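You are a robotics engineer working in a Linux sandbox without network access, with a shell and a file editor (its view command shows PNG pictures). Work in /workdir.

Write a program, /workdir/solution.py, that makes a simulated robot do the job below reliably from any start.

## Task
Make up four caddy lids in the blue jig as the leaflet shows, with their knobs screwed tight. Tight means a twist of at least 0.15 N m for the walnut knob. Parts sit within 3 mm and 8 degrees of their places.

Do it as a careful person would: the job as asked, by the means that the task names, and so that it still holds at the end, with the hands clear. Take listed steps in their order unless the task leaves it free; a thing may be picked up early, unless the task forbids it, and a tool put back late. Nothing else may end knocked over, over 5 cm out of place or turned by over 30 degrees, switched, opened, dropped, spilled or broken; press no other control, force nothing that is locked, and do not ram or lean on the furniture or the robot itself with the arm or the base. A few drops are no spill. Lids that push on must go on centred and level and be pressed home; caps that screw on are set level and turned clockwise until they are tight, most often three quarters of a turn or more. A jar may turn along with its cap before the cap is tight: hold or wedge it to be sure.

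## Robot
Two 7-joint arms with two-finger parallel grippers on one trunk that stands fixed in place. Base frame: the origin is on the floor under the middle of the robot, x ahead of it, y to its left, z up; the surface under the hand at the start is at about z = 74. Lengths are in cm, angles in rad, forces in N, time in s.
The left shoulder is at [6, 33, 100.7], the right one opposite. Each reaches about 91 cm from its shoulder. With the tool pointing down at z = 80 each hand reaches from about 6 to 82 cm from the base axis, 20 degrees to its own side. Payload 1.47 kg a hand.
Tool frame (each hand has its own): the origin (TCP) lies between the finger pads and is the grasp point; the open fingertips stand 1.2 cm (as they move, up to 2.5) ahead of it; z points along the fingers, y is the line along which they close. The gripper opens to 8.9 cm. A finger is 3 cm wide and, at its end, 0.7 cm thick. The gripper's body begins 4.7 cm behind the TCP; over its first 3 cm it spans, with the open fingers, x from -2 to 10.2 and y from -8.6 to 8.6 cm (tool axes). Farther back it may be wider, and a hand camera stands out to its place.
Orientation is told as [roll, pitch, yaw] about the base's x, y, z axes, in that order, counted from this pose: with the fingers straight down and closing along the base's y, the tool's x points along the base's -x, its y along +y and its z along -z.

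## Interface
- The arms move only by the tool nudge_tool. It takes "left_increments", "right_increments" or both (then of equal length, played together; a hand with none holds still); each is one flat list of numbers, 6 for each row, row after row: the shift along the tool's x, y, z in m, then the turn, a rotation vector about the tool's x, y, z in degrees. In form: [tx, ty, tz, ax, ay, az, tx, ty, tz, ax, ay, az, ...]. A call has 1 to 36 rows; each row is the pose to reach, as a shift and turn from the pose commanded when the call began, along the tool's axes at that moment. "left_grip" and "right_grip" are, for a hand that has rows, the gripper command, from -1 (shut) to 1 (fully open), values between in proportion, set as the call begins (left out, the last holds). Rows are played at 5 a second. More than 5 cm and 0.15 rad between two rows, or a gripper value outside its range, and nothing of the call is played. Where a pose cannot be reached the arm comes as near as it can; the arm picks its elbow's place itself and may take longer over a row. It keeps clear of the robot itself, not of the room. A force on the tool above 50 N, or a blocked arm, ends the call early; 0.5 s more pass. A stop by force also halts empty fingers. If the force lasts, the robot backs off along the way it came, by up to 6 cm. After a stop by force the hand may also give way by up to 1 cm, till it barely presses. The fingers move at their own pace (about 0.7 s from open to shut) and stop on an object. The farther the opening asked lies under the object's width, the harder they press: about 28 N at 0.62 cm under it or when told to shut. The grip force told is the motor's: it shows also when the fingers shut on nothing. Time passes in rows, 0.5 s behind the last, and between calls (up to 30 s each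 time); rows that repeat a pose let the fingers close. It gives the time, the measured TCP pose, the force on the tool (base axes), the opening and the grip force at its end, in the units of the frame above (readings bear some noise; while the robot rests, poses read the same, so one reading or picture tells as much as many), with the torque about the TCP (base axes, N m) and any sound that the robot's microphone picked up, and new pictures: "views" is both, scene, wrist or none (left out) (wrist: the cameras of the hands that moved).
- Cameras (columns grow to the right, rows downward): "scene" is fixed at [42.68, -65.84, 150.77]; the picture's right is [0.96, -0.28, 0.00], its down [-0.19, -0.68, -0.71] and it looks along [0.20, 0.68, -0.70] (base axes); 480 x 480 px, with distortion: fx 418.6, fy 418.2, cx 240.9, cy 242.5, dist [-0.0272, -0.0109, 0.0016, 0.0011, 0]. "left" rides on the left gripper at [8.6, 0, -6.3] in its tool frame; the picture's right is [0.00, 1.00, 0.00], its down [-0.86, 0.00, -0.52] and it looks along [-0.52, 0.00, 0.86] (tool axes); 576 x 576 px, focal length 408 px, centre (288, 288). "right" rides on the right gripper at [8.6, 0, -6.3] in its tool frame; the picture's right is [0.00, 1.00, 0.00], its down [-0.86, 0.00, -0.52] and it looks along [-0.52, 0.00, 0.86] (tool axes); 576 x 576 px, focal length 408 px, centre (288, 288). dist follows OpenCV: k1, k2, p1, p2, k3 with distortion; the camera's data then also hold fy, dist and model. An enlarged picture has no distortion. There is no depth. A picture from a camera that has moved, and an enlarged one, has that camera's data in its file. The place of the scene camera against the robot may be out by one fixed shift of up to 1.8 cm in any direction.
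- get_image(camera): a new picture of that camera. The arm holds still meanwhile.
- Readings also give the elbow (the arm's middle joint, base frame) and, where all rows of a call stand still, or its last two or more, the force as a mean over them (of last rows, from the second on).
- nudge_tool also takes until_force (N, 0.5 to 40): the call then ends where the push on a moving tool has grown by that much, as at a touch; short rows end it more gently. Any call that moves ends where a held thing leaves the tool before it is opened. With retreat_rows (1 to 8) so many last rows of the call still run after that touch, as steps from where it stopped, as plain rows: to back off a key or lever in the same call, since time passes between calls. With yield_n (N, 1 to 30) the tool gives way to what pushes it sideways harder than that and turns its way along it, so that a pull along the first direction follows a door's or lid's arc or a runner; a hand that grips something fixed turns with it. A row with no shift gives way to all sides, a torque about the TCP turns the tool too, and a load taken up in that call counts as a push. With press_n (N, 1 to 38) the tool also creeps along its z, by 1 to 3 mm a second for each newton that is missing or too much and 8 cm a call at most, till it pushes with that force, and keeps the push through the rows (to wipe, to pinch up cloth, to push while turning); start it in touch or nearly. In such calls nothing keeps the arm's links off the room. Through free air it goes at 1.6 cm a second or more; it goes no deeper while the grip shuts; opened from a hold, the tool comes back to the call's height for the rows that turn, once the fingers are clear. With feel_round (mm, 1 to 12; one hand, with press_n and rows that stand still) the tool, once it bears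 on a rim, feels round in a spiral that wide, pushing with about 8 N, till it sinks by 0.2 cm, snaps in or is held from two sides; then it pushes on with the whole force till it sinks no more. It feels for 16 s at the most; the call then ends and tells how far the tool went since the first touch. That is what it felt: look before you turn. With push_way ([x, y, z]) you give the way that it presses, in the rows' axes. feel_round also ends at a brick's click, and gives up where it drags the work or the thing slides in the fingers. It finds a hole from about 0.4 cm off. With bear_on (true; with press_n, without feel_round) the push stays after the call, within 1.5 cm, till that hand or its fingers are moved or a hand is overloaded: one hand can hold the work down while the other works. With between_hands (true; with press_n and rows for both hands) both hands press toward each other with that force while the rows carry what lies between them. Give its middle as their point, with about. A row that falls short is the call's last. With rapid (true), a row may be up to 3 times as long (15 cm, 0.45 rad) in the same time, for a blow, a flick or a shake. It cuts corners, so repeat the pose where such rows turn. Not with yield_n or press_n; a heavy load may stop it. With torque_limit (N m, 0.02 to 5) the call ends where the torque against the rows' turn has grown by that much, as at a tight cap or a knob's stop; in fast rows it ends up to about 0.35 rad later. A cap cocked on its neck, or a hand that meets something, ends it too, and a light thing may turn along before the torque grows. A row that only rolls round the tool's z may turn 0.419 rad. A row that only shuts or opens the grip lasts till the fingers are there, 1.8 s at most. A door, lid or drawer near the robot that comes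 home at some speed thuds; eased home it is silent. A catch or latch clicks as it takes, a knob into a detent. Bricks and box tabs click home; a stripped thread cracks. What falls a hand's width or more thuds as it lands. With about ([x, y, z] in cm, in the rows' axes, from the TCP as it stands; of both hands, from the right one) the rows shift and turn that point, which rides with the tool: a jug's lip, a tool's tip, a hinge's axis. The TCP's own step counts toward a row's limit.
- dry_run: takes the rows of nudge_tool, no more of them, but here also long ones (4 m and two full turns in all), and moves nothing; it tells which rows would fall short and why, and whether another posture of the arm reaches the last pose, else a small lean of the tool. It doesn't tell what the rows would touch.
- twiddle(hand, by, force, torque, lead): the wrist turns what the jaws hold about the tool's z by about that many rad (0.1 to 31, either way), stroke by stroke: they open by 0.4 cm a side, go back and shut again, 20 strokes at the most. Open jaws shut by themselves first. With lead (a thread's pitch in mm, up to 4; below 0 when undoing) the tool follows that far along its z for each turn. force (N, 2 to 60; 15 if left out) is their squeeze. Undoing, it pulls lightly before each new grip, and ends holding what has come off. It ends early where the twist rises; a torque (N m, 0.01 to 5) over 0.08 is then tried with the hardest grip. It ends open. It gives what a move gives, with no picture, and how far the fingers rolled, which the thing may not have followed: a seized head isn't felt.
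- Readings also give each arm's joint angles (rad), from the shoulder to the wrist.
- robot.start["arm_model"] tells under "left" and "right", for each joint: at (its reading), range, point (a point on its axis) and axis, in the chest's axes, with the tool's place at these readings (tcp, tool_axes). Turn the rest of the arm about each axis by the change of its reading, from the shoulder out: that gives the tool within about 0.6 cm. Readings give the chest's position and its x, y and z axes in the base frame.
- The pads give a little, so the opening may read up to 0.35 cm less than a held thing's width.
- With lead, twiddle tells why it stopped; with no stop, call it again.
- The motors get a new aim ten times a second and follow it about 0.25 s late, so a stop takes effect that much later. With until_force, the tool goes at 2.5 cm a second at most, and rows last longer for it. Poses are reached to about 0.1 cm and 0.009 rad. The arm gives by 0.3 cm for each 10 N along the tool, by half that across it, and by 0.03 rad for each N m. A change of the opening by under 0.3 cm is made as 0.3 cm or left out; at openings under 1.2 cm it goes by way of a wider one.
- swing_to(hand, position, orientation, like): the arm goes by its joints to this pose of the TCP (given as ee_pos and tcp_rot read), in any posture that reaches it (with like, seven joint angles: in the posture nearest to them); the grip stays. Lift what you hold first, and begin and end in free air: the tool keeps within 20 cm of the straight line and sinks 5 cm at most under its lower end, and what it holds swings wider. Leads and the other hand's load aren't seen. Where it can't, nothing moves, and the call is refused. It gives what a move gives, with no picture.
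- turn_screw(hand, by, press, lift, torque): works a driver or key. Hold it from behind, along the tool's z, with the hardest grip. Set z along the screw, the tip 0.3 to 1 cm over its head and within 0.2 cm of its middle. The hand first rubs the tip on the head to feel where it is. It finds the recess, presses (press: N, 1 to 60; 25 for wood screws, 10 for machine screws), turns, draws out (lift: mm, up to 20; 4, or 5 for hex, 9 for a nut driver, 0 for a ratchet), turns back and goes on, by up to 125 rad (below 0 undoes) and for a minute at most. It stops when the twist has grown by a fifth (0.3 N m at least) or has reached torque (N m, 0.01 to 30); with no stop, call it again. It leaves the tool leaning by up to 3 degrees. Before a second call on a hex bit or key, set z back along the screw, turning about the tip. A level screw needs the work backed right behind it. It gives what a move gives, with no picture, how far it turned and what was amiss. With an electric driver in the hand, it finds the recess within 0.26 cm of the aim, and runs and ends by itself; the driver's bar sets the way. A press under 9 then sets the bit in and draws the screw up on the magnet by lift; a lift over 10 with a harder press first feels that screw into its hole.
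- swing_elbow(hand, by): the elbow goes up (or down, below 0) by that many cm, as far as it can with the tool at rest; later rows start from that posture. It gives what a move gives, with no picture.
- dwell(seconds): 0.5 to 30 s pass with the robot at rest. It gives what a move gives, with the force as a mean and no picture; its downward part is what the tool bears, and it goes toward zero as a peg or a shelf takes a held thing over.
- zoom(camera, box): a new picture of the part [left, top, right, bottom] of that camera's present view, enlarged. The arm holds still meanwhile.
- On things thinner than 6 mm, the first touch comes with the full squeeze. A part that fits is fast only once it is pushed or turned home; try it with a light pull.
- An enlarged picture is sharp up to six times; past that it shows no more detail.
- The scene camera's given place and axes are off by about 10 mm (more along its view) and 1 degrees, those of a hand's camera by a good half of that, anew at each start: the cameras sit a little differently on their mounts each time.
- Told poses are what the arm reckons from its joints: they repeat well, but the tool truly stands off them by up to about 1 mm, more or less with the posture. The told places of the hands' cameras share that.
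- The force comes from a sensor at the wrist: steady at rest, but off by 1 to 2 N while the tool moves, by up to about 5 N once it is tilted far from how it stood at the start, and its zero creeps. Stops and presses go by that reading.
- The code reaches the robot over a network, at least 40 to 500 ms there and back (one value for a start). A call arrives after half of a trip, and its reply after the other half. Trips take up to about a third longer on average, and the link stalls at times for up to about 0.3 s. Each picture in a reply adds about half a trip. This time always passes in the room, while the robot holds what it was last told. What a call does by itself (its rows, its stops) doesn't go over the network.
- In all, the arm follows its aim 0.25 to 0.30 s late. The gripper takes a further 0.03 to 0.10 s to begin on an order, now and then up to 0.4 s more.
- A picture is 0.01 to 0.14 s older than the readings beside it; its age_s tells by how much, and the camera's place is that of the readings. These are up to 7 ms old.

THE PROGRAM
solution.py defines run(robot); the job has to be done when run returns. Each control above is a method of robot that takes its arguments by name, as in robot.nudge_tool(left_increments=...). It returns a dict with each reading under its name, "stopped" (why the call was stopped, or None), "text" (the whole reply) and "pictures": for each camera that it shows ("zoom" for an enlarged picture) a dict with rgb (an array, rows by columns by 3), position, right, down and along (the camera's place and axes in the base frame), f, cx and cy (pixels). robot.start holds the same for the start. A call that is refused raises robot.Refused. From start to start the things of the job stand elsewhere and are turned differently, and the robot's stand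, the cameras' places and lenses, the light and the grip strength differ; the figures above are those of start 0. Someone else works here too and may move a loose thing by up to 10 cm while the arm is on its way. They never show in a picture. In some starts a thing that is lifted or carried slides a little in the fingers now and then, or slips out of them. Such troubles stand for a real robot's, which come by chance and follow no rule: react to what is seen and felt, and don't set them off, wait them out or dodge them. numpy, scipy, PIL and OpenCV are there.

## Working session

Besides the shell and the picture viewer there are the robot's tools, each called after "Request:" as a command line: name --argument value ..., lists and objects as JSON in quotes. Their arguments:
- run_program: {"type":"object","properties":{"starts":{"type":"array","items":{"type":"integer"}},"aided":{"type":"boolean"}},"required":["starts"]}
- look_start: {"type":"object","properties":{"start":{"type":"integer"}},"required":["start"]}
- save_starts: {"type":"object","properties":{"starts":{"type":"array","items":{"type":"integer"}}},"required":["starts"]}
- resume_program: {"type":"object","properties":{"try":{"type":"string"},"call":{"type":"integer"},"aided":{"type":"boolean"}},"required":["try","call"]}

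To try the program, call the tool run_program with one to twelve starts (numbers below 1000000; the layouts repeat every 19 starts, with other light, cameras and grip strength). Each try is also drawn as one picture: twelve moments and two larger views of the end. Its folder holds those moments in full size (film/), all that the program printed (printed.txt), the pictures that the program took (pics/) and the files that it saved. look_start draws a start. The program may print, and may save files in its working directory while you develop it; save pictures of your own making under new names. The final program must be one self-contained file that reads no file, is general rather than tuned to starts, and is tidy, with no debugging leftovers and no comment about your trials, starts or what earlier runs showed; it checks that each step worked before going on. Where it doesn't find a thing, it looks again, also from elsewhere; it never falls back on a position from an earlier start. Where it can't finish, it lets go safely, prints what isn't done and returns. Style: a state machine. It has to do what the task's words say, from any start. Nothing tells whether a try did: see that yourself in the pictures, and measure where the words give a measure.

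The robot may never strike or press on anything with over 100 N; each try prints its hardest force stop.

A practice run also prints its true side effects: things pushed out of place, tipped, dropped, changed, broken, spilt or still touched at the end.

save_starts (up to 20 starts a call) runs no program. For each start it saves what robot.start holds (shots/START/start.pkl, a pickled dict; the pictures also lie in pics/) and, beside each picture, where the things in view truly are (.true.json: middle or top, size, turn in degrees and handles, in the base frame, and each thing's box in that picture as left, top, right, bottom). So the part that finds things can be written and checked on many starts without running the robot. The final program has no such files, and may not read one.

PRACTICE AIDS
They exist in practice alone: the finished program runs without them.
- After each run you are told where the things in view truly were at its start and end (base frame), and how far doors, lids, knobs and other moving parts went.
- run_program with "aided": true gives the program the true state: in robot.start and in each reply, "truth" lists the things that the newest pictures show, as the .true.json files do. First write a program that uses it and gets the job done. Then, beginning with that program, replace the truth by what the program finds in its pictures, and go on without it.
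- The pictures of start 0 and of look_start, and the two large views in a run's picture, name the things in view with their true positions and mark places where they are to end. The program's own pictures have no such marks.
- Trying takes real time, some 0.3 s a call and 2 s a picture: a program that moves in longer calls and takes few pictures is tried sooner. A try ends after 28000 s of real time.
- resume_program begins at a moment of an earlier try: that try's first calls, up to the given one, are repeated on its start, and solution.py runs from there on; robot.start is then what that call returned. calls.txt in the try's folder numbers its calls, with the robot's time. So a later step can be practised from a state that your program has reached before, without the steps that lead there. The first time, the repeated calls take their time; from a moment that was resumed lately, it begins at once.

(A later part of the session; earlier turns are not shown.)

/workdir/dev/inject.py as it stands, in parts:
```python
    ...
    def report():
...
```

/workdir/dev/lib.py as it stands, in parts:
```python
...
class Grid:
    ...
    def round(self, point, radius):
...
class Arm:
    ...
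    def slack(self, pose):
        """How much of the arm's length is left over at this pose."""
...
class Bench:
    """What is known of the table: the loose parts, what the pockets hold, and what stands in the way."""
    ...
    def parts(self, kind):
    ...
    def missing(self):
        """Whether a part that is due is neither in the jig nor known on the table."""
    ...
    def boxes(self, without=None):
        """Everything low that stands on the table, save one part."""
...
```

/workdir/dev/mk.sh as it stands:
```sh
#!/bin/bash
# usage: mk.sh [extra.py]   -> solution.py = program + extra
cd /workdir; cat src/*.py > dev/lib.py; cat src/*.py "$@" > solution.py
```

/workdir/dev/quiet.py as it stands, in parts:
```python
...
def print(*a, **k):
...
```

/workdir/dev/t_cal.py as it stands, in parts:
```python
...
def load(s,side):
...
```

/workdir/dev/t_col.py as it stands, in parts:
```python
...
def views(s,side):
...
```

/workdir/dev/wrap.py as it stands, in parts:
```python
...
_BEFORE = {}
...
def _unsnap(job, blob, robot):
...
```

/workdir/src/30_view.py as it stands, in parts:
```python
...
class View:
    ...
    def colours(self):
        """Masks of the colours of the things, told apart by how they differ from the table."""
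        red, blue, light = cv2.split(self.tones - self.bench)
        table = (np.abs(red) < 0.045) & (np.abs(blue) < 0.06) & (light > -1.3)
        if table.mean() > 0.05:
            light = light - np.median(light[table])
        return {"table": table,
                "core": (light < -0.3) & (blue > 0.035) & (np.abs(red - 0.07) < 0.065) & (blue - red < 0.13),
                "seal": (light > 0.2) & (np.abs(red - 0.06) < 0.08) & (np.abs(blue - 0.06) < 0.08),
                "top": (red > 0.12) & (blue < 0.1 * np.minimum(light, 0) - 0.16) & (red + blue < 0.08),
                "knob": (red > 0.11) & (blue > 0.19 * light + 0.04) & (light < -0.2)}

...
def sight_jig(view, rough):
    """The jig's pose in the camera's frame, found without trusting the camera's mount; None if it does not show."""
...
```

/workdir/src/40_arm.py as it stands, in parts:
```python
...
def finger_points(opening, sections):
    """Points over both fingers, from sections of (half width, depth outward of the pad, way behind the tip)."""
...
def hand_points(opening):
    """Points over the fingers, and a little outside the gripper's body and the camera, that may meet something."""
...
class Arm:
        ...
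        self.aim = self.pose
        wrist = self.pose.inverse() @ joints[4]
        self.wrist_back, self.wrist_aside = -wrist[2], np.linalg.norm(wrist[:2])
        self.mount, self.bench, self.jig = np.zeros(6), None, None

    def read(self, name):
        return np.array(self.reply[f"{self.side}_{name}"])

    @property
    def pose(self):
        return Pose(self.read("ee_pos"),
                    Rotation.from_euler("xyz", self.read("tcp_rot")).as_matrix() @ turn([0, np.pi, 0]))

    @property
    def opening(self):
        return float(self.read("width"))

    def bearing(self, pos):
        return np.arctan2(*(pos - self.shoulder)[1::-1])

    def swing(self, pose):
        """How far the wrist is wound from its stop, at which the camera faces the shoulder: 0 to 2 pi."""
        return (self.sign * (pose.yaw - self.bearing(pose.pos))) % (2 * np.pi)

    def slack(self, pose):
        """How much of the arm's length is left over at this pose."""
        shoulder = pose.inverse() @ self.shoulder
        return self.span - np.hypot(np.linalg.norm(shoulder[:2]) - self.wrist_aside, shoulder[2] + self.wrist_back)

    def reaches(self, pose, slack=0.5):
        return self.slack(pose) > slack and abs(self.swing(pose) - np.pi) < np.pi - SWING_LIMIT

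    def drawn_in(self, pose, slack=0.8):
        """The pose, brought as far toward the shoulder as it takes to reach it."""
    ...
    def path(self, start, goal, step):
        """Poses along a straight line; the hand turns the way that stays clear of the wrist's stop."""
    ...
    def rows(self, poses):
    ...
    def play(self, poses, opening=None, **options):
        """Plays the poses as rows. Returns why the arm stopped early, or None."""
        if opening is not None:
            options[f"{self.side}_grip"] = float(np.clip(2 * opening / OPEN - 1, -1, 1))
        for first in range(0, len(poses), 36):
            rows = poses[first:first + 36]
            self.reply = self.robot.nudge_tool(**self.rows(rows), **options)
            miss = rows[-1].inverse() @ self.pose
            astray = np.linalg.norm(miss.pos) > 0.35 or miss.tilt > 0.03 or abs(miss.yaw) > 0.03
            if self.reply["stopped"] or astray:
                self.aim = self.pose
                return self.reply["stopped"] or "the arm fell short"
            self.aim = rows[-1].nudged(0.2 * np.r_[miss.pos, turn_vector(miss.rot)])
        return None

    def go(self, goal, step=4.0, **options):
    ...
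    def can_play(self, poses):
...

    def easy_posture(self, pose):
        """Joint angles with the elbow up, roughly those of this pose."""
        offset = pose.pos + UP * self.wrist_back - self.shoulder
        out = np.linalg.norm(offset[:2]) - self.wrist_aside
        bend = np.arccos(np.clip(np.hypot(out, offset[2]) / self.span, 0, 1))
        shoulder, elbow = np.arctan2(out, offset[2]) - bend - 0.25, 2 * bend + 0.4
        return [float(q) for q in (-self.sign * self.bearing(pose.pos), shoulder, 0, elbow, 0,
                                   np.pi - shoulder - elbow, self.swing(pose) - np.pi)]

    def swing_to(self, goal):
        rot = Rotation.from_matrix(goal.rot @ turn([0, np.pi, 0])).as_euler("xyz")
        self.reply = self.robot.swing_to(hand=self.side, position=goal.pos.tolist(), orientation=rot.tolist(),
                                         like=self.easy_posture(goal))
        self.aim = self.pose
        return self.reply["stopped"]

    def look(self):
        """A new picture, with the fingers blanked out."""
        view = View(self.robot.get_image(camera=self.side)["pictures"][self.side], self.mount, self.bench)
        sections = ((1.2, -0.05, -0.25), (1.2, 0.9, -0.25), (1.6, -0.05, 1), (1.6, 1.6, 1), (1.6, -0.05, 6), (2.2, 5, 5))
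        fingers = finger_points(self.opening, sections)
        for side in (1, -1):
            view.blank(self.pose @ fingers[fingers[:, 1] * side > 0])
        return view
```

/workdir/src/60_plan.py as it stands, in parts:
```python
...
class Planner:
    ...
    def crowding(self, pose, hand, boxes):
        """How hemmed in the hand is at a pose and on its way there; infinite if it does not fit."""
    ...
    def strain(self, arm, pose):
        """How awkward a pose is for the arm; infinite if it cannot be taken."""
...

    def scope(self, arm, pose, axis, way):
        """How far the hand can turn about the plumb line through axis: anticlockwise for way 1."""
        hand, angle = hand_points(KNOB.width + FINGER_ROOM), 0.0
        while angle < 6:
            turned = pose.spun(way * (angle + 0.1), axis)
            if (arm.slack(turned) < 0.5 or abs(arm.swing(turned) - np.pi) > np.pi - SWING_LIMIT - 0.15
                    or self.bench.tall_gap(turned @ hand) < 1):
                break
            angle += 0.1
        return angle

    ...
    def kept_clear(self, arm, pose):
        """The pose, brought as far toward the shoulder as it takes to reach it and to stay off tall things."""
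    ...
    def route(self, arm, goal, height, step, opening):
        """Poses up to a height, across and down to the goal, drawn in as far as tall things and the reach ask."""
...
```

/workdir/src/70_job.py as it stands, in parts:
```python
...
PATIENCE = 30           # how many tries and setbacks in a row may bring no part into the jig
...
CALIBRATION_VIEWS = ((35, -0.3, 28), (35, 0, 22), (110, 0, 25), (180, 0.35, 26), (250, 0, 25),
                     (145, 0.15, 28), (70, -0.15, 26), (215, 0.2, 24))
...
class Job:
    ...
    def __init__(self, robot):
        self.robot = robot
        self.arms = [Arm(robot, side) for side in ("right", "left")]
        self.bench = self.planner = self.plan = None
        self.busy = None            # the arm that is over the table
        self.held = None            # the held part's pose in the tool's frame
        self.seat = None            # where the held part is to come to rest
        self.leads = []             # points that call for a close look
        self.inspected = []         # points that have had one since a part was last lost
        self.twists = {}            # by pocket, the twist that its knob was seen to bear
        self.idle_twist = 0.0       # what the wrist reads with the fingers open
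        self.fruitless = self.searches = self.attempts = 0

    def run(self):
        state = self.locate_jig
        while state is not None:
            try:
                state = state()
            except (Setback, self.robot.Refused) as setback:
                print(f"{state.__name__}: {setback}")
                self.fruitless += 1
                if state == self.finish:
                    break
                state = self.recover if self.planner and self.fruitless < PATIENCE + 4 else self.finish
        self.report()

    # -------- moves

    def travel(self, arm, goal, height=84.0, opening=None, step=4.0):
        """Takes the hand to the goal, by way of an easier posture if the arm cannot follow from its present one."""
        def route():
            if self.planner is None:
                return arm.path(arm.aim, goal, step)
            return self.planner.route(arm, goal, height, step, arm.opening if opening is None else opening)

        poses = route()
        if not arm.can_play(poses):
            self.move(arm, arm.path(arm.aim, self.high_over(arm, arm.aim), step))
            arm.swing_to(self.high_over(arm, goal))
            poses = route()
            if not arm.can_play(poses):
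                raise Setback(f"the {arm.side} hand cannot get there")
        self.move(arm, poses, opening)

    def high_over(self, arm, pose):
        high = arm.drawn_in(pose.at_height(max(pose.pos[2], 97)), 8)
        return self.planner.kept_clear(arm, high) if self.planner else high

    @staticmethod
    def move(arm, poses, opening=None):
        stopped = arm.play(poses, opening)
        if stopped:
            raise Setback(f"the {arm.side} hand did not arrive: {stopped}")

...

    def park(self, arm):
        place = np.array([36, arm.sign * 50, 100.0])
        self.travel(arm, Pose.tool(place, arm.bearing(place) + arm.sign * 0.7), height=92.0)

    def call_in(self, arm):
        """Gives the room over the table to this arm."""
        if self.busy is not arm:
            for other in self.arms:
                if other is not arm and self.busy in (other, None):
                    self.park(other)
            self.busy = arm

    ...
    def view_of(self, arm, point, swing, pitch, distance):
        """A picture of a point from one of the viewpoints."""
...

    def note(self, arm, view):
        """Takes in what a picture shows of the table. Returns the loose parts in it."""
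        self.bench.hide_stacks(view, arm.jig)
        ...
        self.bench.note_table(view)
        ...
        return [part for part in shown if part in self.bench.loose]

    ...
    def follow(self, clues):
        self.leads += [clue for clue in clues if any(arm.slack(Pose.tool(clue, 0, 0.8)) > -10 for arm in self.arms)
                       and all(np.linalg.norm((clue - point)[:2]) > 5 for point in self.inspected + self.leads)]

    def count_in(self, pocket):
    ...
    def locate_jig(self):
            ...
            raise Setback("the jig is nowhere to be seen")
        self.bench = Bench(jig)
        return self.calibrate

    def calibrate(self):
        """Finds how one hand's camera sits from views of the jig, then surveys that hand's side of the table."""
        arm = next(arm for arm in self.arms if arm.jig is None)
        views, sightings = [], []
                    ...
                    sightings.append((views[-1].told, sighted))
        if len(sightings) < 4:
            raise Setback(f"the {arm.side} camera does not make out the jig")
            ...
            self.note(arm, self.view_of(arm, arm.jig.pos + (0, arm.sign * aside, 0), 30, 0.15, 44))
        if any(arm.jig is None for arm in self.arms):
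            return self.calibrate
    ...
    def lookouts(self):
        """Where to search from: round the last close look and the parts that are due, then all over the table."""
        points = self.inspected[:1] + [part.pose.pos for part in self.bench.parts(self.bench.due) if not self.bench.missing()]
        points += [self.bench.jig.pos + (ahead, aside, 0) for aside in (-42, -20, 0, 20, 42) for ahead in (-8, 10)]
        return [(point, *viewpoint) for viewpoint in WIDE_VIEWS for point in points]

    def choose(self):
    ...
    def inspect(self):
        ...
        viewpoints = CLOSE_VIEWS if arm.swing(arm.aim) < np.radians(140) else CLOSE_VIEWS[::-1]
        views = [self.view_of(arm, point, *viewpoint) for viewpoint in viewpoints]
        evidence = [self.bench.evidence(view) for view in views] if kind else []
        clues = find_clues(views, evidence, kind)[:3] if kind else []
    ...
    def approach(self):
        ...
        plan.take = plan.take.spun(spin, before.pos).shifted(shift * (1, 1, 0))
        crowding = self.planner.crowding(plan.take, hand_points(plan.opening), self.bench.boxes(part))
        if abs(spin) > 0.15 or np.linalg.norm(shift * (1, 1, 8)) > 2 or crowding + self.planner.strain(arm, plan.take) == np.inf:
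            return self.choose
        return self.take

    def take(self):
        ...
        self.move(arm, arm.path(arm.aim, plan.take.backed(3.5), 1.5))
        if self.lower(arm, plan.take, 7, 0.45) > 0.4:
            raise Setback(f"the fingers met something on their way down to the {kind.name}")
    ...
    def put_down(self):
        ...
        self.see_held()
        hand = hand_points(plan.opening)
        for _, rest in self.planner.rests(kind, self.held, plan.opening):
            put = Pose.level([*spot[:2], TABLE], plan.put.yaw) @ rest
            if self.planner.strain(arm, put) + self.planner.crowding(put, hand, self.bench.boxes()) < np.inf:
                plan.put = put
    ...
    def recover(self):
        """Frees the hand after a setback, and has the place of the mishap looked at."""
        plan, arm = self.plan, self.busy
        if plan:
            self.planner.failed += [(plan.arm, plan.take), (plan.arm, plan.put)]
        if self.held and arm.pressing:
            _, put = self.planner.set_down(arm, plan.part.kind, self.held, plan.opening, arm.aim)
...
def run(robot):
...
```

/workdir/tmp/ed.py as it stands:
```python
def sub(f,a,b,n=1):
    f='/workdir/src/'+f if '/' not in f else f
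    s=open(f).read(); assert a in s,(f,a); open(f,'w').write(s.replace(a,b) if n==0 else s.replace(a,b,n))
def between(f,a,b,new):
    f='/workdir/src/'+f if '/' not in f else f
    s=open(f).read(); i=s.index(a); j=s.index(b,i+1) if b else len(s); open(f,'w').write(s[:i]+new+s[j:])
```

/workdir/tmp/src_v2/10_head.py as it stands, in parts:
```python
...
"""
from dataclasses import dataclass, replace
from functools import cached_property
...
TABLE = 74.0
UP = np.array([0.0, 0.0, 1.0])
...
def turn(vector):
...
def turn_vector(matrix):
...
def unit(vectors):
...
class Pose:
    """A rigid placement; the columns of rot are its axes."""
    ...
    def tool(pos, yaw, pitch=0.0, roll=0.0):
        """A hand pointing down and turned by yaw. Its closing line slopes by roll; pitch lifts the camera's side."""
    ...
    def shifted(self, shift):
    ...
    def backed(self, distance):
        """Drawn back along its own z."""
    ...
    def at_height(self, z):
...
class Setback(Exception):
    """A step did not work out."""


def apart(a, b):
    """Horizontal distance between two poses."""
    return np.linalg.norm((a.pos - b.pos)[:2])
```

```bash
cd /workdir && cp -r src tmp/src_v3 && cat > tmp/e.py <<'E'
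from ed import *
sub('10_head.py','from dataclasses import','from contextlib import suppress\nfrom dataclasses import')
sub('10_head.py','''    """A step did not work out."""
''','''    """A step did not work out."""


class OutOfReach(Setback):
    """The arm has no way to a pose."""
''')
sub('30_view.py','''"knob": (red > 0.11) & (blue > 0.19 * light + 0.04) & (light < -0.2)}''',
 '''"knob": (red > 0.11) & (blue > np.minimum(0.19 * light + 0.04, 0.12 - red)) & (light < -0.2)}''')
between('40_arm.py','    def easy_posture','    def swing_to','''    @property
    def contorted(self):
        """Whether the wrist has flipped over or the elbow hangs low."""
        joints = self.read("joint angles")
        return joints[5] < -0.1 or abs(joints[4]) > 1.7 or self.read("elbow")[2] < self.shoulder[2]

    def easy_posture(self, pose):
        """Joint angles with the elbow up, roughly those of this pose."""
        wrist = pose.backed(self.wrist_back).pos
        offset = wrist - self.shoulder
        out = np.linalg.norm(offset[:2]) - self.wrist_aside
        bend = np.arccos(np.clip(np.hypot(out, offset[2]) / self.span, 0, 1))
        shoulder, elbow = np.arctan2(out, offset[2]) - bend - 0.25, 2 * bend + 0.4
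        lean = np.arcsin(pose.rot[:2, 2] @ unit(offset[:2]))
        return [float(q) for q in (-self.sign * self.bearing(wrist), shoulder, 0, elbow, 0,
                                   np.pi - shoulder - elbow - lean, self.swing(pose) - np.pi)]

''')
between('40_arm.py','    def swing_to','    def look','''    def swing_to(self, goal):
        """Goes to the goal by the joints, into the easy posture. Returns whether the robot found a way."""
        rot = Rotation.from_matrix(goal.rot @ turn([0, np.pi, 0])).as_euler("xyz")
        try:
            self.reply = self.robot.swing_to(hand=self.side, position=goal.pos.tolist(), orientation=rot.tolist(),
                                             like=self.easy_posture(goal))
        except self.robot.Refused:
            return False
        self.aim = self.pose
        return True

    def confirm_free(self):
        if self.reply["stopped"]:
            raise Setback(f"the {self.side} hand was {self.reply['stopped']}")

    def follow(self, poses, opening=None):
        """Plays the poses and insists on arriving; an arm that only lags behind is let catch up."""
        short = self.play(poses, opening)
        self.confirm_free()
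        if short and (np.linalg.norm(self.pose.pos - poses[-1].pos) > 1.5 or self.go(poses[-1])):
            raise Setback(f"the {self.side} hand did not arrive")

    def lower(self, goal, force, step):
        """Goes straight to the goal until a touch. Returns how far short of it the hand stopped."""
        self.go(goal, step, until_force=force)
        return np.linalg.norm(self.pose.pos - goal.pos)

''')
sub('40_arm.py','''"""Plays the poses as rows. Returns why the arm stopped early, or None."""''','''"""Plays the poses as rows. Returns whether the arm was stopped or fell short."""''')
sub('40_arm.py','''                return self.reply["stopped"] or "the arm fell short"''','''                return True''')
sub('40_arm.py','''turn_vector(miss.rot)])
        return None''','''turn_vector(miss.rot)])
        return False''')
sub('40_arm.py','''        sections = ((1.2, -0.05, -0.25), (1.2, 0.9, -0.25), (1.6, -0.05, 1), (1.6, 1.6, 1), (1.6, -0.05, 6), (2.2, 5, 5))
        fingers = finger_points(self.opening, sections)
''','''        fingers = finger_points(self.opening, ((1.2, -0.05, -0.25), (1.2, 0.9, -0.25), (1.6, -0.05, 1),
                                               (1.6, 1.6, 1), (1.6, -0.05, 6), (2.2, 5, 5)))
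''')
J='70_job.py'
between(J,'    def run(self):','    def park(','''    def run(self):
        state = self.locate_jig
        while state is not None:
            try:
                state = state()
            except Exception as setback:
                print(f"{state.__name__}: {setback}")
                self.fruitless += 1
                if state == self.finish:
                    break
                state = self.recover if self.fruitless < PATIENCE + 4 else self.finish
        self.report()

    # -------- moves

    def travel(self, arm, goal, height=84.0, opening=None, step=4.0):
        """Takes the hand to the goal, by way of an easier posture if the arm cannot follow from its present one."""
        def arrives():
            poses = arm.path(arm.aim, goal, step) if self.planner is None \\
                else self.planner.route(arm, goal, height, step, opening or arm.opening)
            possible = arm.can_play(poses)
            if possible:
                arm.follow(poses, opening)
            return possible

        if not arm.contorted and arrives():
            return
        for station in (goal, Pose.tool(goal.pos, goal.yaw), Pose.tool(arm.aim.pos, arm.aim.yaw), arm.resting_pose):
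            arm.go(self.high_over(arm, arm.aim), step)
            arm.confirm_free()
            if arm.swing_to(self.high_over(arm, station)):
                arm.confirm_free()
                if arrives():
                    return
        if not arrives():
            raise OutOfReach(f"the {arm.side} hand cannot get there")

    def high_over(self, arm, pose):
        high = arm.drawn_in(pose.at_height(max(pose.pos[2], 97)), 8)
        return self.planner.kept_clear(arm, high) if self.planner else high

''')
between(J,'    def park(','    def call_in','''    def park(self, arm):
        self.travel(arm, arm.resting_pose, height=92.0)

''')
sub('40_arm.py','''    def bearing(self, pos):''','''    @property
    def resting_pose(self):
        place = np.array([36, self.sign * 50, 100.0])
        return Pose.tool(place, self.bearing(place) + self.sign * 0.7)

    def bearing(self, pos):''')
import re
s=open('src/'+J).read()
s=s.replace('self.move(arm, ','arm.follow(').replace('self.lower(arm, ','arm.lower(')
open('src/'+J,'w').write(s)
sub(J,'''    def note(self, arm, view):''','''    def views_of(self, arm, point, viewpoints):
        """Yields a picture of a point from each of the viewpoints that the arm can get to."""
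        for viewpoint in viewpoints:
            with suppress(OutOfReach):
                yield self.view_of(arm, point, *viewpoint)

    def note(self, arm, view):''')
sub(J,'''        self.bench = Bench(jig)
''','''        self.bench, self.uncalibrated = Bench(jig), list(self.arms)
''')
sub(J,'''        self.busy = None            # the''','''        self.uncalibrated = []      # the arms whose camera's mount is still to be found
        self.busy = None            # the''')
between(J,'        arm = next(arm for arm in self.arms if arm.jig is None)','        if len(sightings) < 4','''        arm, views, sightings = self.uncalibrated.pop(0), [], []
        for view in self.views_of(arm, self.bench.jig.pos, CALIBRATION_VIEWS):
            views.append(view)
            sighted = sight_jig(view, self.bench.jig)
            if sighted:
                sightings.append((view.told, sighted))
            if len(sightings) == 5:
                break
''')
sub(J,'''        if any(arm.jig is None for arm in self.arms):''','''        if self.uncalibrated:''')
sub(J,'''        views = [self.view_of(arm, point, *viewpoint) for viewpoint in viewpoints]
''','''        views = list(self.views_of(arm, point, viewpoints))
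        if len(views) < 2:
            raise OutOfReach(f"the {arm.side} camera cannot get round the place")
''')
sub(J,'''        plan, arm = self.plan, self.busy
        if plan:''','''        plan, arm = self.plan, self.busy
        if self.planner is None:
            return self.locate_jig if self.fruitless < 3 else self.finish
        if plan:''')
sub(J,'''        points = self.inspected[:1] + [part.pose.pos for part in self.bench.parts(self.bench.due) if not self.bench.missing()]
''','''        points = self.inspected[:1]
        if not self.bench.missing():
            points += [part.pose.pos for part in self.bench.parts(self.bench.due)]
''')
sub(J,'''        crowding = self.planner.crowding(plan.take, hand_points(plan.opening), self.bench.boxes(part))
        if abs(spin) > 0.15 or np.linalg.norm(shift * (1, 1, 8)) > 2 or crowding + self.planner.strain(arm, plan.take) == np.inf:
            return self.choose
        return self.take
''','''        moved = abs(spin) > 0.15 or np.linalg.norm(shift * (1, 1, 8)) > 2
        if moved or not self.planner.allows(arm, plan.take, plan.opening, part):
            return self.choose
        return self.take
''')
sub(J,'''        hand = hand_points(plan.opening)
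        for _, rest in''','''        for _, rest in''')
sub(J,'''            if self.planner.strain(arm, put) + self.planner.crowding(put, hand, self.bench.boxes()) < np.inf:''','''            if self.planner.allows(arm, put, plan.opening):''')
sub(J,'''        arm.lower(plan.put.shifted(-UP * min(0.5, (plan.put @ hand)[:, 2].min() - TABLE - 0.1)), 4, 0.15)
''','''        gap = (plan.put @ hand_points(plan.opening))[:, 2].min() - TABLE
        arm.lower(plan.put.shifted(-UP * min(0.5, gap - 0.1)), 4, 0.15)
''')
sub('60_plan.py','''    def scope(self''','''    def allows(self, arm, pose, opening, part=None):
        """Whether the arm can take this pose, with room for the hand among all things but this part."""
        return self.strain(arm, pose) + self.crowding(pose, hand_points(opening), self.bench.boxes(part)) < np.inf

    def scope(self''')
E
PYTHONPATH=tmp:$PYTHONPATH python tmp/e.py && awk 'length>120{print FILENAME": "FNR": "length}' src/*.py; grep -n "self.move\|self.lower\|self.follow\|def follow" src/*.py dev/inject.py
```

```text
src/40_arm.py:190:    def follow(self, poses, opening=None):
src/70_job.py:114:    def follow(self, clues):
src/70_job.py:206:            self.follow(clues[:2])
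src/70_job.py:229:            self.follow(clues)
```

```bash
cd /workdir && sed -i 's/def follow(self, clues)/def add_leads(self, clues)/; s/self\.follow(clues/self.add_leads(clues/' src/70_job.py && cat > tmp/e.py <<'E'
from ed import *
sub('70_job.py','''        self.leads += [clue for clue in clues if any(arm.slack(Pose.tool(clue, 0, 0.8)) > -10 for arm in self.arms)
                       and all(np.linalg.norm((clue - point)[:2]) > 5 for point in self.inspected + self.leads)]
''','''        for clue in clues:
            near = any(arm.slack(Pose.tool(clue, 0, 0.8)) > -10 for arm in self.arms)
            if near and all(np.linalg.norm((clue - point)[:2]) > 5 for point in self.inspected + self.leads):
                self.leads.append(clue)
''')
E
PYTHONPATH=tmp:$PYTHONPATH python tmp/e.py; cat > dev/resume.py <<'E'


def _make(robot):
    run, key, state = _RESUME
    job = object.__new__(Job)
    job.robot = robot
    _unsnap(job, _pickle.load(open(f"/workdir/runs/{run}/snaps.pkl", "rb"))[key], robot)
    for a in job.arms:
        a.reply = robot.start if f"{a.side}_ee_pos" in robot.start else a.reply
        a.aim = a.pose
    job.uncalibrated = []
    return job


def _setup(job, robot):
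    job.locate_jig = getattr(job, _RESUME[2])
    if len(_RESUME) > 3:
        pass
    _extra(job, robot)


def _extra(job, robot):
    pass
E
cat > tmp/r.py <<'E'
_RESUME = ("013_start16", (647, "recover"), "carry")
def _extra(job, robot):
    def stop(job):
        if sum(job.bench.stacks) >= 9: job.fruitless = 99
    _BEFORE["choose"] = stop
E
dev/mk.sh dev/wrap.py dev/resume.py tmp/r.py && python -c "import solution" && echo ok
```

```text
ok
```

Request:
resume_program --try "013_start16" --call 643

```text
start 16: the program ran to its end; ended at 1036 s after 243 calls; force stops 0; side effects: none; picture: runs/014_start16/film.png
truly, at the start (base frame, cm): lid core middle [54.3, 24.0, 75.8], turned -99.0 degrees; lid seal middle [70.3, 35.7, 75.7], turned -104.0 degrees; bamboo top middle [69.6, -27.4, 74.6], turned -65.0 degrees; lid core middle [73.0, 50.2, 75.8], turned -160.0 degrees; lid seal middle [68.1, 27.0, 75.7], turned -104.0 degrees; bamboo top middle [66.8, -18.3, 74.6], turned -13.0 degrees; lid core middle [55.1, 50.8, 75.8], turned -140.0 degrees; lid seal middle [78.0, 33.8, 75.7], turned -104.0 degrees; bamboo top middle [56.9, -14.3, 74.6], turned 121.0 degrees; lid core middle [49.5, 37.3, 75.8], turned 146.0 degrees; lid seal middle [75.8, 25.0, 75.7], turned -104.0 degrees; bamboo top middle [84.9, -32.6, 74.6], turned -19.0 degrees; walnut knob middle [54.0, 16.9, 75.3], turned 25.0 degrees; walnut knob middle [46.7, -27.7, 75.3], turned 107.0 degrees; walnut knob middle [58.4, -22.8, 75.3], turned -32.0 degrees; walnut knob middle [75.6, -11.6, 75.3], turned 83.0 degrees
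truly, at the end (base frame, cm): lid core middle [72.8, 1.2, 76.6], turned 0.0 degrees; lid seal middle [63.2, 1.1, 76.4], turned -90.0 degrees; bamboo top middle [69.6, -27.4, 74.6], turned -65.0 degrees; lid core middle [63.2, 10.8, 76.6], turned -179.0 degrees; lid seal middle [63.2, 10.8, 76.4], turned 1.0 degrees; bamboo top middle [66.8, -18.3, 74.6], turned -13.0 degrees; lid core middle [72.8, 10.8, 76.6], turned 180.0 degrees; lid seal middle [72.8, 10.8, 76.4], turned -90.0 degrees; bamboo top middle [68.1, 17.5, 75.4], turned 30.0 degrees; lid core middle [63.2, 1.2, 76.6], turned -180.0 degrees; lid seal middle [72.8, 1.1, 76.4], turned -90.0 degrees; bamboo top middle [84.9, -32.6, 74.6], turned -19.0 degrees; walnut knob middle [54.0, 16.9, 75.3], turned 25.0 degrees; walnut knob middle [46.7, -27.7, 75.3], turned 107.0 degrees; walnut knob middle [58.4, -22.8, 75.3], turned -32.0 degrees; walnut knob middle [75.6, -11.6, 75.3], turned 83.0 degrees
carry: the right hand cannot get there
carry: the right hand cannot get there
carry: the right hand cannot get there
carry: the right hand cannot get there
carry: the right hand cannot get there
carry: the right hand cannot get there
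carry: the right hand cannot get there
carry: the right hand cannot get there
carry: the right hand cannot get there
carry: the right hand cannot get there
carry: the right hand cannot get there
carry: the right hand cannot get there
carry: the right hand cannot get there
carry: the right hand cannot get there
carry: the right hand cannot get there
carry: the right hand cannot get there
carry: the right hand cannot get there
carry: the right hand cannot get there
carry: the right hand cannot get there
carry: the right hand cannot get there
carry: the right hand cannot get there
carry: the right hand cannot get there
carry: the right hand cannot get there
carry: the right hand cannot get there
carry: the right hand cannot get there
carry: the right hand cannot get there
Not done: top of lid 1, knob of lid 1, top of lid 2, knob of lid 2, top of lid 3, knob of lid 3, top of lid 4, knob of lid 4
sim 1036 s, real 199 s, 243 calls, dir/runs/014_start16
```

```bash
cd /workdir && cat > dev/jj.py <<'E'
import pickle,sys,numpy as np
st,log=pickle.load(open(f'/workdir/runs/{sys.argv[1]}/log.pkl','rb'))
for i in range(int(sys.argv[2]),min(len(log),int(sys.argv[3]))):
    n,k,r=log[i]
    if isinstance(r,str): print(i,n,np.round(k.get('position',0),1),np.degrees(k.get('orientation',0)).round(),np.round(k.get('like',0),1),r[:60]);continue
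    if n=='dry_run': print(i,n,r['text'][:50],'..',r['text'][50:][-150:]);continue
    if n=='get_image': continue
    s='left' if any('left' in str(a) for a in (*k,k.get('hand'),k.get('camera'))) else 'right'
    print(i,n,s,r[s+'_ee_pos'],np.degrees(r[s+'_tcp_rot']).round(),np.round(r[s+'_joint angles'],1),r[s+'_elbow'][2],r['stopped'])
E
python dev/jj.py 014_start16 0 22 | cut -c1-260
```

```text
0 nudge_tool right [65.08, 16.28, 85.97] [  20.   56. -135.] [ 1.2  1.1 -0.5  1.1  2.3 -0.3 -1.9] 110.02 None
1 nudge_tool right [65.11, 16.2, 96.79] [  20.   56. -135.] [ 0.9  0.9  0.   0.9  2.2 -0.6 -2.2] 113.7 None
2 swing_to [47.9  2.3 97. ] [  0. -48.  89.] [0.4 0.1 0.  2.2 0.  0.5 2.3] it found no way there; nothing moved
3 nudge_tool right [65.11, 16.22, 96.8] [  20.   56. -135.] [ 0.9  0.9 -0.   0.9  2.2 -0.6 -2.2] 113.7 None
4 swing_to [47.9  2.3 97. ] [ 0. -0. 89.] [0.7 0.3 0.  1.7 0.  1.2 2.3] it found no way there; nothing moved
5 nudge_tool right [65.11, 16.22, 96.8] [  20.   56. -135.] [ 0.9  0.9 -0.   0.9  2.2 -0.6 -2.2] 113.7 None
6 swing_to [52.5  5.7 97. ] [   0.   -0. -151.] [0.7 0.4 0.  1.4 0.  1.3 0.2] it found no way there; nothing moved
7 nudge_tool right [65.09, 16.19, 96.89] [  20.   56. -135.] [ 0.9  0.9  0.   0.9  2.2 -0.6 -2.2] 113.67 None
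8 swing_to [ 36. -50. 100.] [  0.  -0. -70.] [-0.5 -0.4  0.   2.4  0.   1.2 -2.4] it found no way there; nothing moved
9 dry_run right hand would fall short: row 2, 3, 4, 5, 6, 7, ..  13, 14, 15, 16, 17, 18, 19, 20, 21, 22 (row 2: the arm is stretched; short by 1.3 cm and 0.157 rad; another posture of the arm reaches the last pose)
10 nudge_tool right [65.08, 16.2, 96.88] [  20.   56. -135.] [ 0.9  0.9  0.   0.9  2.2 -0.6 -2.2] 113.67 None
11 swing_to [48.8 -0.3 97. ] [ -0. -48.  -1.] [ 0.9 -0.   0.   2.4  0.   0.4 -2.5] it found no way there; nothing moved
12 nudge_tool right [65.08, 16.2, 96.88] [  20.   56. -135.] [ 0.9  0.9  0.   0.9  2.2 -0.6 -2.2] 113.67 None
13 swing_to [48.8 -0.3 97. ] [-0. -0. -1.] [ 0.7  0.2  0.   1.7  0.   1.2 -2.5] it found no way there; nothing moved
14 nudge_tool right [65.11, 16.21, 96.98] [  20.   56. -135.] [ 0.9  0.9  0.   0.9  2.2 -0.6 -2.2] 113.67 None
15 swing_to [52.4  5.7 97. ] [   0.    0. -151.] [0.7 0.4 0.  1.4 0.  1.3 0.2] it found no way there; nothing moved
16 nudge_tool right [65.1, 16.21, 96.97] [  20.   56. -135.] [ 0.9  0.9  0.   0.9  2.2 -0.6 -2.2] 113.67 None
17 swing_to [ 36. -50. 100.] [  0.  -0. -70.] [-0.5 -0.4  0.   2.4  0.   1.2 -2.4] it found no way there; nothing moved
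18 dry_run right hand would fall short: row 5, 6, 7, 8, 9, 10 ..  22, 23, 24, 25, 26 (row 5: joint 7 at its end (1 is at the shoulder); short by 1.1 cm and 0.14 rad; another posture of the arm reaches the last pose)
19 nudge_tool right [65.1, 16.22, 96.97] [  20.   56. -135.] [ 0.9  0.9  0.   0.9  2.2 -0.6 -2.2] 113.67 None
20 swing_to [51.5 -3.2 97. ] [  0. -48.  89.] [0.3 0.1 0.  2.2 0.  0.7 2.2] it found no way there; nothing moved
21 nudge_tool right [65.1, 16.21, 96.97] [  20.   56. -135.] [ 0.9  0.9  0.   0.9  2.2 -0.6 -2.2] 113.67 None
```

```bash
cd /workdir && cat > dev/fk.py <<'E'
from snap import *
def fk(start,side,q):
    m=start['arm_model'][side];pose=Pose(m['tcp'],np.array(m['tool_axes']).T)
    for at,p,a,x in list(zip(m['at'],m['point'],m['axis'],q))[::-1]:
        R=turn(unit(np.array(a))*(x-at));pose=Pose(p-R@p,R)@pose
    return pose.shifted(start['chest position'])
E
cat > tmp/q.py <<'E'
from fk import *
import glob
st=pickle.load(open('/workdir/runs/013_start16/log.pkl','rb'))[0]
q0=np.array([0.9,0.9,0,0.9,2.2,-0.56,-2.24])
for q1 in ([0.4,0.1,0,2.2,0,.5,2.3],[.7,.4,0,1.4,0,1.3,.2]):
    print([fk(st,'right',q0+(q1-q0)*t).pos.round().tolist() for t in np.linspace(0,1,7)])
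for run in sorted(glob.glob('/workdir/runs/01[1-3]*')):
    st,log=pickle.load(open(run+'/log.pkl','rb'));last=st;out=[]
    for i,(n,k,r) in enumerate(log):
        if n=='swing_to':
            s=k['hand'];q0=np.array(last[s+'_joint angles']);ok=not isinstance(r,str)
            q1=np.array(r[s+'_joint angles'] if ok else k['like'])
            P=np.array([fk(st,s,q0+(q1-q0)*t).pos for t in np.linspace(0,1,21)])
            d=unit(P[-1]-P[0]);off=np.linalg.norm(np.cross(P-P[0],d),axis=1).max();dip=min(P[0,2],P[-1,2])-P[:,2].min()
            if (q0[5]<0 or not ok or dip>4 or off>18) and len(out)<6: out.append(f"{'ok' if ok else 'REF'} q5 {q0[4]:.1f} q6 {q0[5]:.1f} dip {dip:.0f} off {off:.0f};")
        if not isinstance(r,str) and 'left_joint angles' in r: last=r
    if out: print(run[14:],*out)
E
OMP_NUM_THREADS=1 PYTHONPATH=dev:$PYTHONPATH python tmp/q.py 2>&1 | cut -c1-260 | tail -30
```

```text
[[65.0, 16.0, 100.0], [70.0, 12.0, 105.0], [72.0, 10.0, 108.0], [71.0, 7.0, 107.0], [68.0, 3.0, 103.0], [63.0, -3.0, 98.0], [56.0, -12.0, 92.0]]
[[65.0, 16.0, 100.0], [68.0, 20.0, 108.0], [66.0, 25.0, 114.0], [62.0, 27.0, 114.0], [57.0, 25.0, 110.0], [54.0, 18.0, 104.0], [52.0, 6.0, 101.0]]
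013_start10 ok q5 -0.8 q6 1.6 dip 7 off 7;
013_start11 ok q5 2.0 q6 -1.0 dip 0 off 8; ok q5 2.4 q6 -0.7 dip 0 off 7; ok q5 2.1 q6 -0.9 dip 4 off 7; ok q5 -0.8 q6 1.6 dip 16 off 19;
013_start13 REF q5 3.1 q6 -0.6 dip 0 off 16; ok q5 3.1 q6 -0.6 dip 0 off 24; REF q5 -0.8 q6 1.4 dip 0 off 23; REF q5 -0.0 q6 1.1 dip 0 off 6; ok q5 0.4 q6 1.4 dip 0 off 26; ok q5 -0.5 q6 1.3 dip 0 off 27;
013_start14 ok q5 1.9 q6 -1.3 dip 0 off 26; ok q5 0.7 q6 1.3 dip 8 off 8; ok q5 -0.7 q6 1.5 dip 8 off 9; REF q5 -2.6 q6 -1.3 dip 2 off 28; ok q5 -1.9 q6 -1.1 dip 2 off 8; ok q5 0.6 q6 1.3 dip 5 off 6;
013_start16 REF q5 2.2 q6 -0.6 dip 0 off 16; REF q5 2.2 q6 -0.6 dip 0 off 15; REF q5 2.2 q6 -0.6 dip 0 off 14; REF q5 2.2 q6 -0.6 dip 0 off 18; REF q5 2.2 q6 -0.6 dip 0 off 14; REF q5 2.2 q6 -0.6 dip 0 off 14;
013_start17 ok q5 -3.1 q6 -1.2 dip 0 off 34; ok q5 -0.6 q6 1.6 dip 0 off 26;
013_start18 ok q5 -1.0 q6 1.6 dip 7 off 7; ok q5 -0.5 q6 1.4 dip 11 off 14; ok q5 0.7 q6 1.4 dip 6 off 6; ok q5 2.1 q6 -1.0 dip 0 off 8; ok q5 -2.0 q6 -1.0 dip 4 off 8;
013_start4 ok q5 2.2 q6 -0.9 dip 0 off 8; ok q5 -0.6 q6 1.5 dip 5 off 5;
```

```bash
cd /workdir && cat > tmp/r.py <<'E'
_RESUME = ("013_start16", (647, "recover"), "carry")
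def _extra(job, robot):
    def exp():
        arm = job.plan.arm
        def st(n): print(n, arm.pose.pos.round(1), arm.read("joint angles").round(1), arm.opening)
        def sw(goal, like):
            rot = Rotation.from_matrix(goal.rot @ turn([0, np.pi, 0])).as_euler("xyz")
            try:
                arm.reply = robot.swing_to(hand=arm.side, position=goal.pos.tolist(), orientation=rot.tolist(), like=list(map(float, like)))
                arm.aim = arm.pose; return True
            except robot.Refused as e:
                return False
        arm.go(arm.aim.at_height(97)); st("up")
        print("same posture 2 cm up", sw(arm.aim.shifted(UP * 2), arm.read("joint angles"))); st("")
        inward = unit((arm.shoulder - arm.aim.pos) * (1, 1, 0))
        for shift in (0 * inward, 8 * inward, 8 * inward, 8 * inward, UP * 8):
            print("fell short", arm.go(arm.aim.shifted(shift))); st("in")
            for name, g in (("same", arm.aim), ("upright", Pose.tool(arm.aim.pos, arm.aim.yaw)), ("put", job.plan.put.at_height(97))):
                g = job.high_over(arm, g)
                if arm.swing_to(g):
                    st("swung " + name)
                    if abs(arm.read("joint angles")[4]) < 1.5: return
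    job.locate_jig = exp
E
dev/mk.sh dev/wrap.py dev/resume.py tmp/r.py; python - <<'E'
import pickle,numpy as np
st,log=pickle.load(open('runs/013_start13/log.pkl','rb'))
print([i for i,(n,k,r) in enumerate(log) if isinstance(r,str)])
E
```

```text
[112, 446, 477]
```

Request:
resume_program --try "013_start16" --call 643

```text
start 16: the program ran to its end; ended at 925 s after 22 calls; force stops 0; side effects: lids top is still touched; picture: runs/015_start16/film.png
truly, at the start (base frame, cm): lid core middle [54.3, 24.0, 75.8], turned -99.0 degrees; lid seal middle [70.3, 35.7, 75.7], turned -104.0 degrees; bamboo top middle [69.6, -27.4, 74.6], turned -65.0 degrees; lid core middle [73.0, 50.2, 75.8], turned -160.0 degrees; lid seal middle [68.1, 27.0, 75.7], turned -104.0 degrees; bamboo top middle [66.8, -18.3, 74.6], turned -13.0 degrees; lid core middle [55.1, 50.8, 75.8], turned -140.0 degrees; lid seal middle [78.0, 33.8, 75.7], turned -104.0 degrees; bamboo top middle [56.9, -14.3, 74.6], turned 121.0 degrees; lid core middle [49.5, 37.3, 75.8], turned 146.0 degrees; lid seal middle [75.8, 25.0, 75.7], turned -104.0 degrees; bamboo top middle [84.9, -32.6, 74.6], turned -19.0 degrees; walnut knob middle [54.0, 16.9, 75.3], turned 25.0 degrees; walnut knob middle [46.7, -27.7, 75.3], turned 107.0 degrees; walnut knob middle [58.4, -22.8, 75.3], turned -32.0 degrees; walnut knob middle [75.6, -11.6, 75.3], turned 83.0 degrees
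truly, at the end (base frame, cm): lid core middle [72.8, 1.2, 76.6], turned 0.0 degrees; lid seal middle [63.2, 1.1, 76.4], turned -90.0 degrees; bamboo top middle [69.6, -27.4, 74.6], turned -65.0 degrees; lid core middle [63.2, 10.8, 76.6], turned -179.0 degrees; lid seal middle [63.2, 10.8, 76.4], turned 1.0 degrees; bamboo top middle [66.8, -18.3, 74.6], turned -13.0 degrees; lid core middle [72.8, 10.8, 76.6], turned 180.0 degrees; lid seal middle [72.8, 10.8, 76.4], turned -90.0 degrees; bamboo top middle [49.6, 2.2, 105.1], turned 30.0 degrees; lid core middle [63.2, 1.2, 76.6], turned -180.0 degrees; lid seal middle [72.8, 1.1, 76.4], turned -90.0 degrees; bamboo top middle [84.9, -32.6, 74.6], turned -19.0 degrees; walnut knob middle [54.0, 16.9, 75.3], turned 25.0 degrees; walnut knob middle [46.7, -27.7, 75.3], turned 107.0 degrees; walnut knob middle [58.4, -22.8, 75.3], turned -32.0 degrees; walnut knob middle [75.6, -11.6, 75.3], turned 83.0 degrees
up [65.1 16.2 96.7] [ 0.9  1.  -0.1  0.9  2.4 -0.5 -2.3] 5.63
same posture 2 cm up True
 [65.2 16.3 98.9] [ 0.9  1.  -0.   0.7  2.4 -0.6 -2.4] 5.63
fell short False
in [65.2 16.3 98.9] [ 0.9  1.  -0.   0.7  2.4 -0.6 -2.4] 5.63
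fell short False
in [59.  11.2 98.8] [ 1.3  0.6 -0.6  1.5  2.3 -0.3 -2. ] 5.63
fell short False
in [52.8  6.1 98.8] [ 1.9  0.6 -1.1  1.9  2.3 -0.1 -1.9] 5.63
fell short False
in [46.6  1.  98.9] [ 2.4  0.6 -1.6  2.2  2.4 -0.1 -1.9] 5.63
fell short False
in [ 46.7   0.9 106.9] [ 2.6  0.3 -1.7  2.1  2.4 -0.3 -2.1] 5.63
Not done: top of lid 1, knob of lid 1, top of lid 2, knob of lid 2, top of lid 3, knob of lid 3, top of lid 4, knob of lid 4
sim 925 s, real 22 s, 22 calls, dir/runs/015_start16
```

```bash
cd /workdir && cat > tmp/r.py <<'E'
_RESUME = ("013_start16", (647, "recover"), "carry")
def _extra(job, robot):
    def exp():
        arm = job.plan.arm
        def fk(q):
            m = arm.model; pose = Pose(m['tcp'], np.array(m['tool_axes']).T)
            for at, p, a, x in list(zip(m['at'], m['point'], m['axis'], q))[::-1]:
                R = turn(unit(np.array(a)) * (x - at)); pose = Pose(p - R @ p, R) @ pose
            return pose.shifted(arm.reply['chest position'])
        def st(n): print(n, arm.pose.pos.round(1), fk(arm.read("joint angles")).pos.round(1), arm.read("joint angles").round(1), arm.opening)
        def sw(goal, like):
            rot = Rotation.from_matrix(goal.rot @ turn([0, np.pi, 0])).as_euler("xyz")
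            try:
                arm.reply = robot.swing_to(hand=arm.side, position=goal.pos.tolist(), orientation=rot.tolist(), like=list(map(float, like)))
                arm.aim = arm.pose; return True
            except robot.Refused as e:
                return str(e)[:30]
        arm.go(arm.aim.at_height(97)); st("up")
        g = job.high_over(arm, Pose.tool(arm.aim.pos, arm.aim.yaw))
        q0, q1 = arm.read("joint angles"), np.array(arm.easy_posture(g))
        print(q1.round(1), fk(q1).pos, g.pos)
        for t in np.linspace(0, 1, 6)[1:]:
            q = q0 + (q1 - q0) * t
            st(f"{fk(q).pos.round()} {sw(fk(q), q)}")
        st(arm.swing_to(job.plan.put.at_height(97)))
        st(arm.can_play(job.planner.route(arm, job.plan.put.shifted(UP * 6), 86, 3, 5.6)))
    job.locate_jig = exp
E
dev/mk.sh dev/wrap.py dev/resume.py tmp/r.py; python dev/jj.py 013_start13 108 116 | cut -c1-200;python dev/jj.py 013_start13 443 447 | cut -c1-200; python dev/jj.py 013_start13 474 478 | cut -c1-200
```

```text
108 nudge_tool left [48.09, 17.13, 86.83] [ -0.  29. 159.] [-0.   0.1  0.5  2.2  2.8 -0.4 -2.8] 128.98 None
110 dry_run left hand would fall short: row 8, 9, 10 (row 8: j .. oint 6, 7 at its end (1 is at the shoulder); short by 0.3 cm and 0.07 rad; another posture of the arm reaches the last pose)
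111 nudge_tool left [48.2, 17.03, 96.98] [ -0.  28. 159.] [-0.6  0.   0.9  2.   3.1 -0.6 -3.1] 129.89 None
112 swing_to [51.6 14.7 97. ] [ 0.  6. 94.] [ 0.4  0.1  0.   1.9  0.   1.1 -1.1] it found no way there; nothing moved
113 dry_run left hand would fall short: row 8, 9, 10, 11, 12,  ..  18, 19, 20, 21 (row 8: joint 6, 7 at its end (1 is at the shoulder); short by 0.2 cm and 0.105 rad; another posture of the arm reache
114 nudge_tool left [48.19, 17.05, 96.95] [ -0.  29. 159.] [-0.6  0.   0.9  2.   3.1 -0.6 -3.1] 129.89 None
115 swing_to left [45.33, 14.89, 101.22] [-0.  8. 10.] [ 0.2 -0.   0.2  1.9  0.1  1.4 -2.6] 130.2 None
443 nudge_tool left [46.22, 1.58, 82.12] [ 0.  0. 76.] [ 2.7 -0.9 -1.8  2.  -1.   1.2 -0.5] 117.01 None
444 dry_run left hand would fall short: row 5, 6 (row 5: joint ..  1 at its end (1 is at the shoulder); short by 0.3 cm and 0.0 rad; another posture of the arm reaches the last pose)
445 nudge_tool left [46.21, 1.58, 97.05] [ 0.  0. 76.] [ 2.6 -0.8 -1.5  1.8 -0.8  1.4 -0.6] 121.49 None
446 swing_to [53.1 -4.8 97. ] [ 0. -0. 90.] [ 0.7  0.4  0.   1.4  0.   1.3 -0.9] it found no way there; nothing moved
474 dry_run left hand would fall short: row 8 (row 8: joint 1  .. at its end (1 is at the shoulder); short by 2.8 cm and 0.035 rad; another posture of the arm reaches the last pose)
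475 dry_run left hand would fall short: row 8 (row 8: joint 1  .. at its end (1 is at the shoulder); short by 2.8 cm and 0.035 rad; another posture of the arm reaches the last pose)
476 nudge_tool left [46.16, 8.51, 97.0] [  -0.    0. -104.] [ 2.3 -0.  -1.7  2.  -0.   1.1  1.9] 129.99 None
477 swing_to [53.1 -4.8 97. ] [  0.  -0. -90.] [0.7 0.4 0.  1.4 0.  1.3 2.2] it found no way there; nothing moved
```

Request:
resume_program --try "013_start16" --call 643

```text
start 16: the program ran to its end; ended at 926 s after 8 calls; force stops 0; side effects: lids top is still touched; picture: runs/016_start16/film.png
truly, at the start (base frame, cm): lid core middle [54.3, 24.0, 75.8], turned -99.0 degrees; lid seal middle [70.3, 35.7, 75.7], turned -104.0 degrees; bamboo top middle [69.6, -27.4, 74.6], turned -65.0 degrees; lid core middle [73.0, 50.2, 75.8], turned -160.0 degrees; lid seal middle [68.1, 27.0, 75.7], turned -104.0 degrees; bamboo top middle [66.8, -18.3, 74.6], turned -13.0 degrees; lid core middle [55.1, 50.8, 75.8], turned -140.0 degrees; lid seal middle [78.0, 33.8, 75.7], turned -104.0 degrees; bamboo top middle [56.9, -14.3, 74.6], turned 121.0 degrees; lid core middle [49.5, 37.3, 75.8], turned 146.0 degrees; lid seal middle [75.8, 25.0, 75.7], turned -104.0 degrees; bamboo top middle [84.9, -32.6, 74.6], turned -19.0 degrees; walnut knob middle [54.0, 16.9, 75.3], turned 25.0 degrees; walnut knob middle [46.7, -27.7, 75.3], turned 107.0 degrees; walnut knob middle [58.4, -22.8, 75.3], turned -32.0 degrees; walnut knob middle [75.6, -11.6, 75.3], turned 83.0 degrees
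truly, at the end (base frame, cm): lid core middle [72.8, 1.2, 76.6], turned 0.0 degrees; lid seal middle [63.2, 1.1, 76.4], turned -90.0 degrees; bamboo top middle [69.6, -27.4, 74.6], turned -65.0 degrees; lid core middle [63.2, 10.8, 76.6], turned -179.0 degrees; lid seal middle [63.2, 10.8, 76.4], turned 1.0 degrees; bamboo top middle [66.8, -18.3, 74.6], turned -13.0 degrees; lid core middle [72.8, 10.8, 76.6], turned 180.0 degrees; lid seal middle [72.8, 10.8, 76.4], turned -90.0 degrees; bamboo top middle [48.0, 5.1, 94.4], turned 83.0 degrees; lid core middle [63.2, 1.2, 76.6], turned -180.0 degrees; lid seal middle [72.8, 1.1, 76.4], turned -90.0 degrees; bamboo top middle [84.9, -32.6, 74.6], turned -19.0 degrees; walnut knob middle [54.0, 16.9, 75.3], turned 25.0 degrees; walnut knob middle [75.6, -11.6, 75.3], turned 83.0 degrees; seal board middle [73.0, 30.4, 74.7], turned -104.0 degrees
up [65.1 16.2 96.8] [65.1 16.2 96.8] [ 0.9  1.  -0.1  0.9  2.4 -0.5 -2.3] 5.63
[0.7 0.4 0.  1.4 0.  1.3 0.2] [52.04  5.37 98.44] [52.45  5.7  97.  ]
[ 69.  20. 107.] True [ 69.3  20.2 106.8] [ 69.3  20.2 106.8] [ 0.9  0.9 -0.2  1.   1.9 -0.1 -1.8] 5.63
[ 67.  25. 112.] True [ 66.5  25.  111.6] [ 66.5  25.1 111.5] [ 0.8  0.7 -0.   1.1  1.4  0.2 -1.3] 5.63
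[ 60.  26. 109.] True [ 60.3  26.  109.4] [ 60.2  26.1 109.3] [ 0.8  0.6 -0.1  1.2  1.   0.6 -0.8] 5.63
[ 55.  19. 103.] True [ 54.8  19.4 102.9] [ 54.7  19.4 102.8] [ 0.8  0.5 -0.   1.3  0.5  0.9 -0.3] 5.63
[52.  5. 98.] True [52.   5.3 98.5] [52.   5.4 98.4] [0.7 0.4 0.  1.4 0.  1.3 0.2] 5.63
True [47.9  2.3 97. ] [47.9  2.3 97. ] [-0.1  0.1  0.6  2.2  1.1  0.8  1.3] 5.63
True [47.9  2.3 97. ] [47.9  2.3 97. ] [-0.1  0.1  0.6  2.2  1.1  0.8  1.3] 5.63
Not done: top of lid 1, knob of lid 1, top of lid 2, knob of lid 2, top of lid 3, knob of lid 3, top of lid 4, knob of lid 4
sim 925 s, real 19 s, 8 calls, dir/runs/016_start16
```

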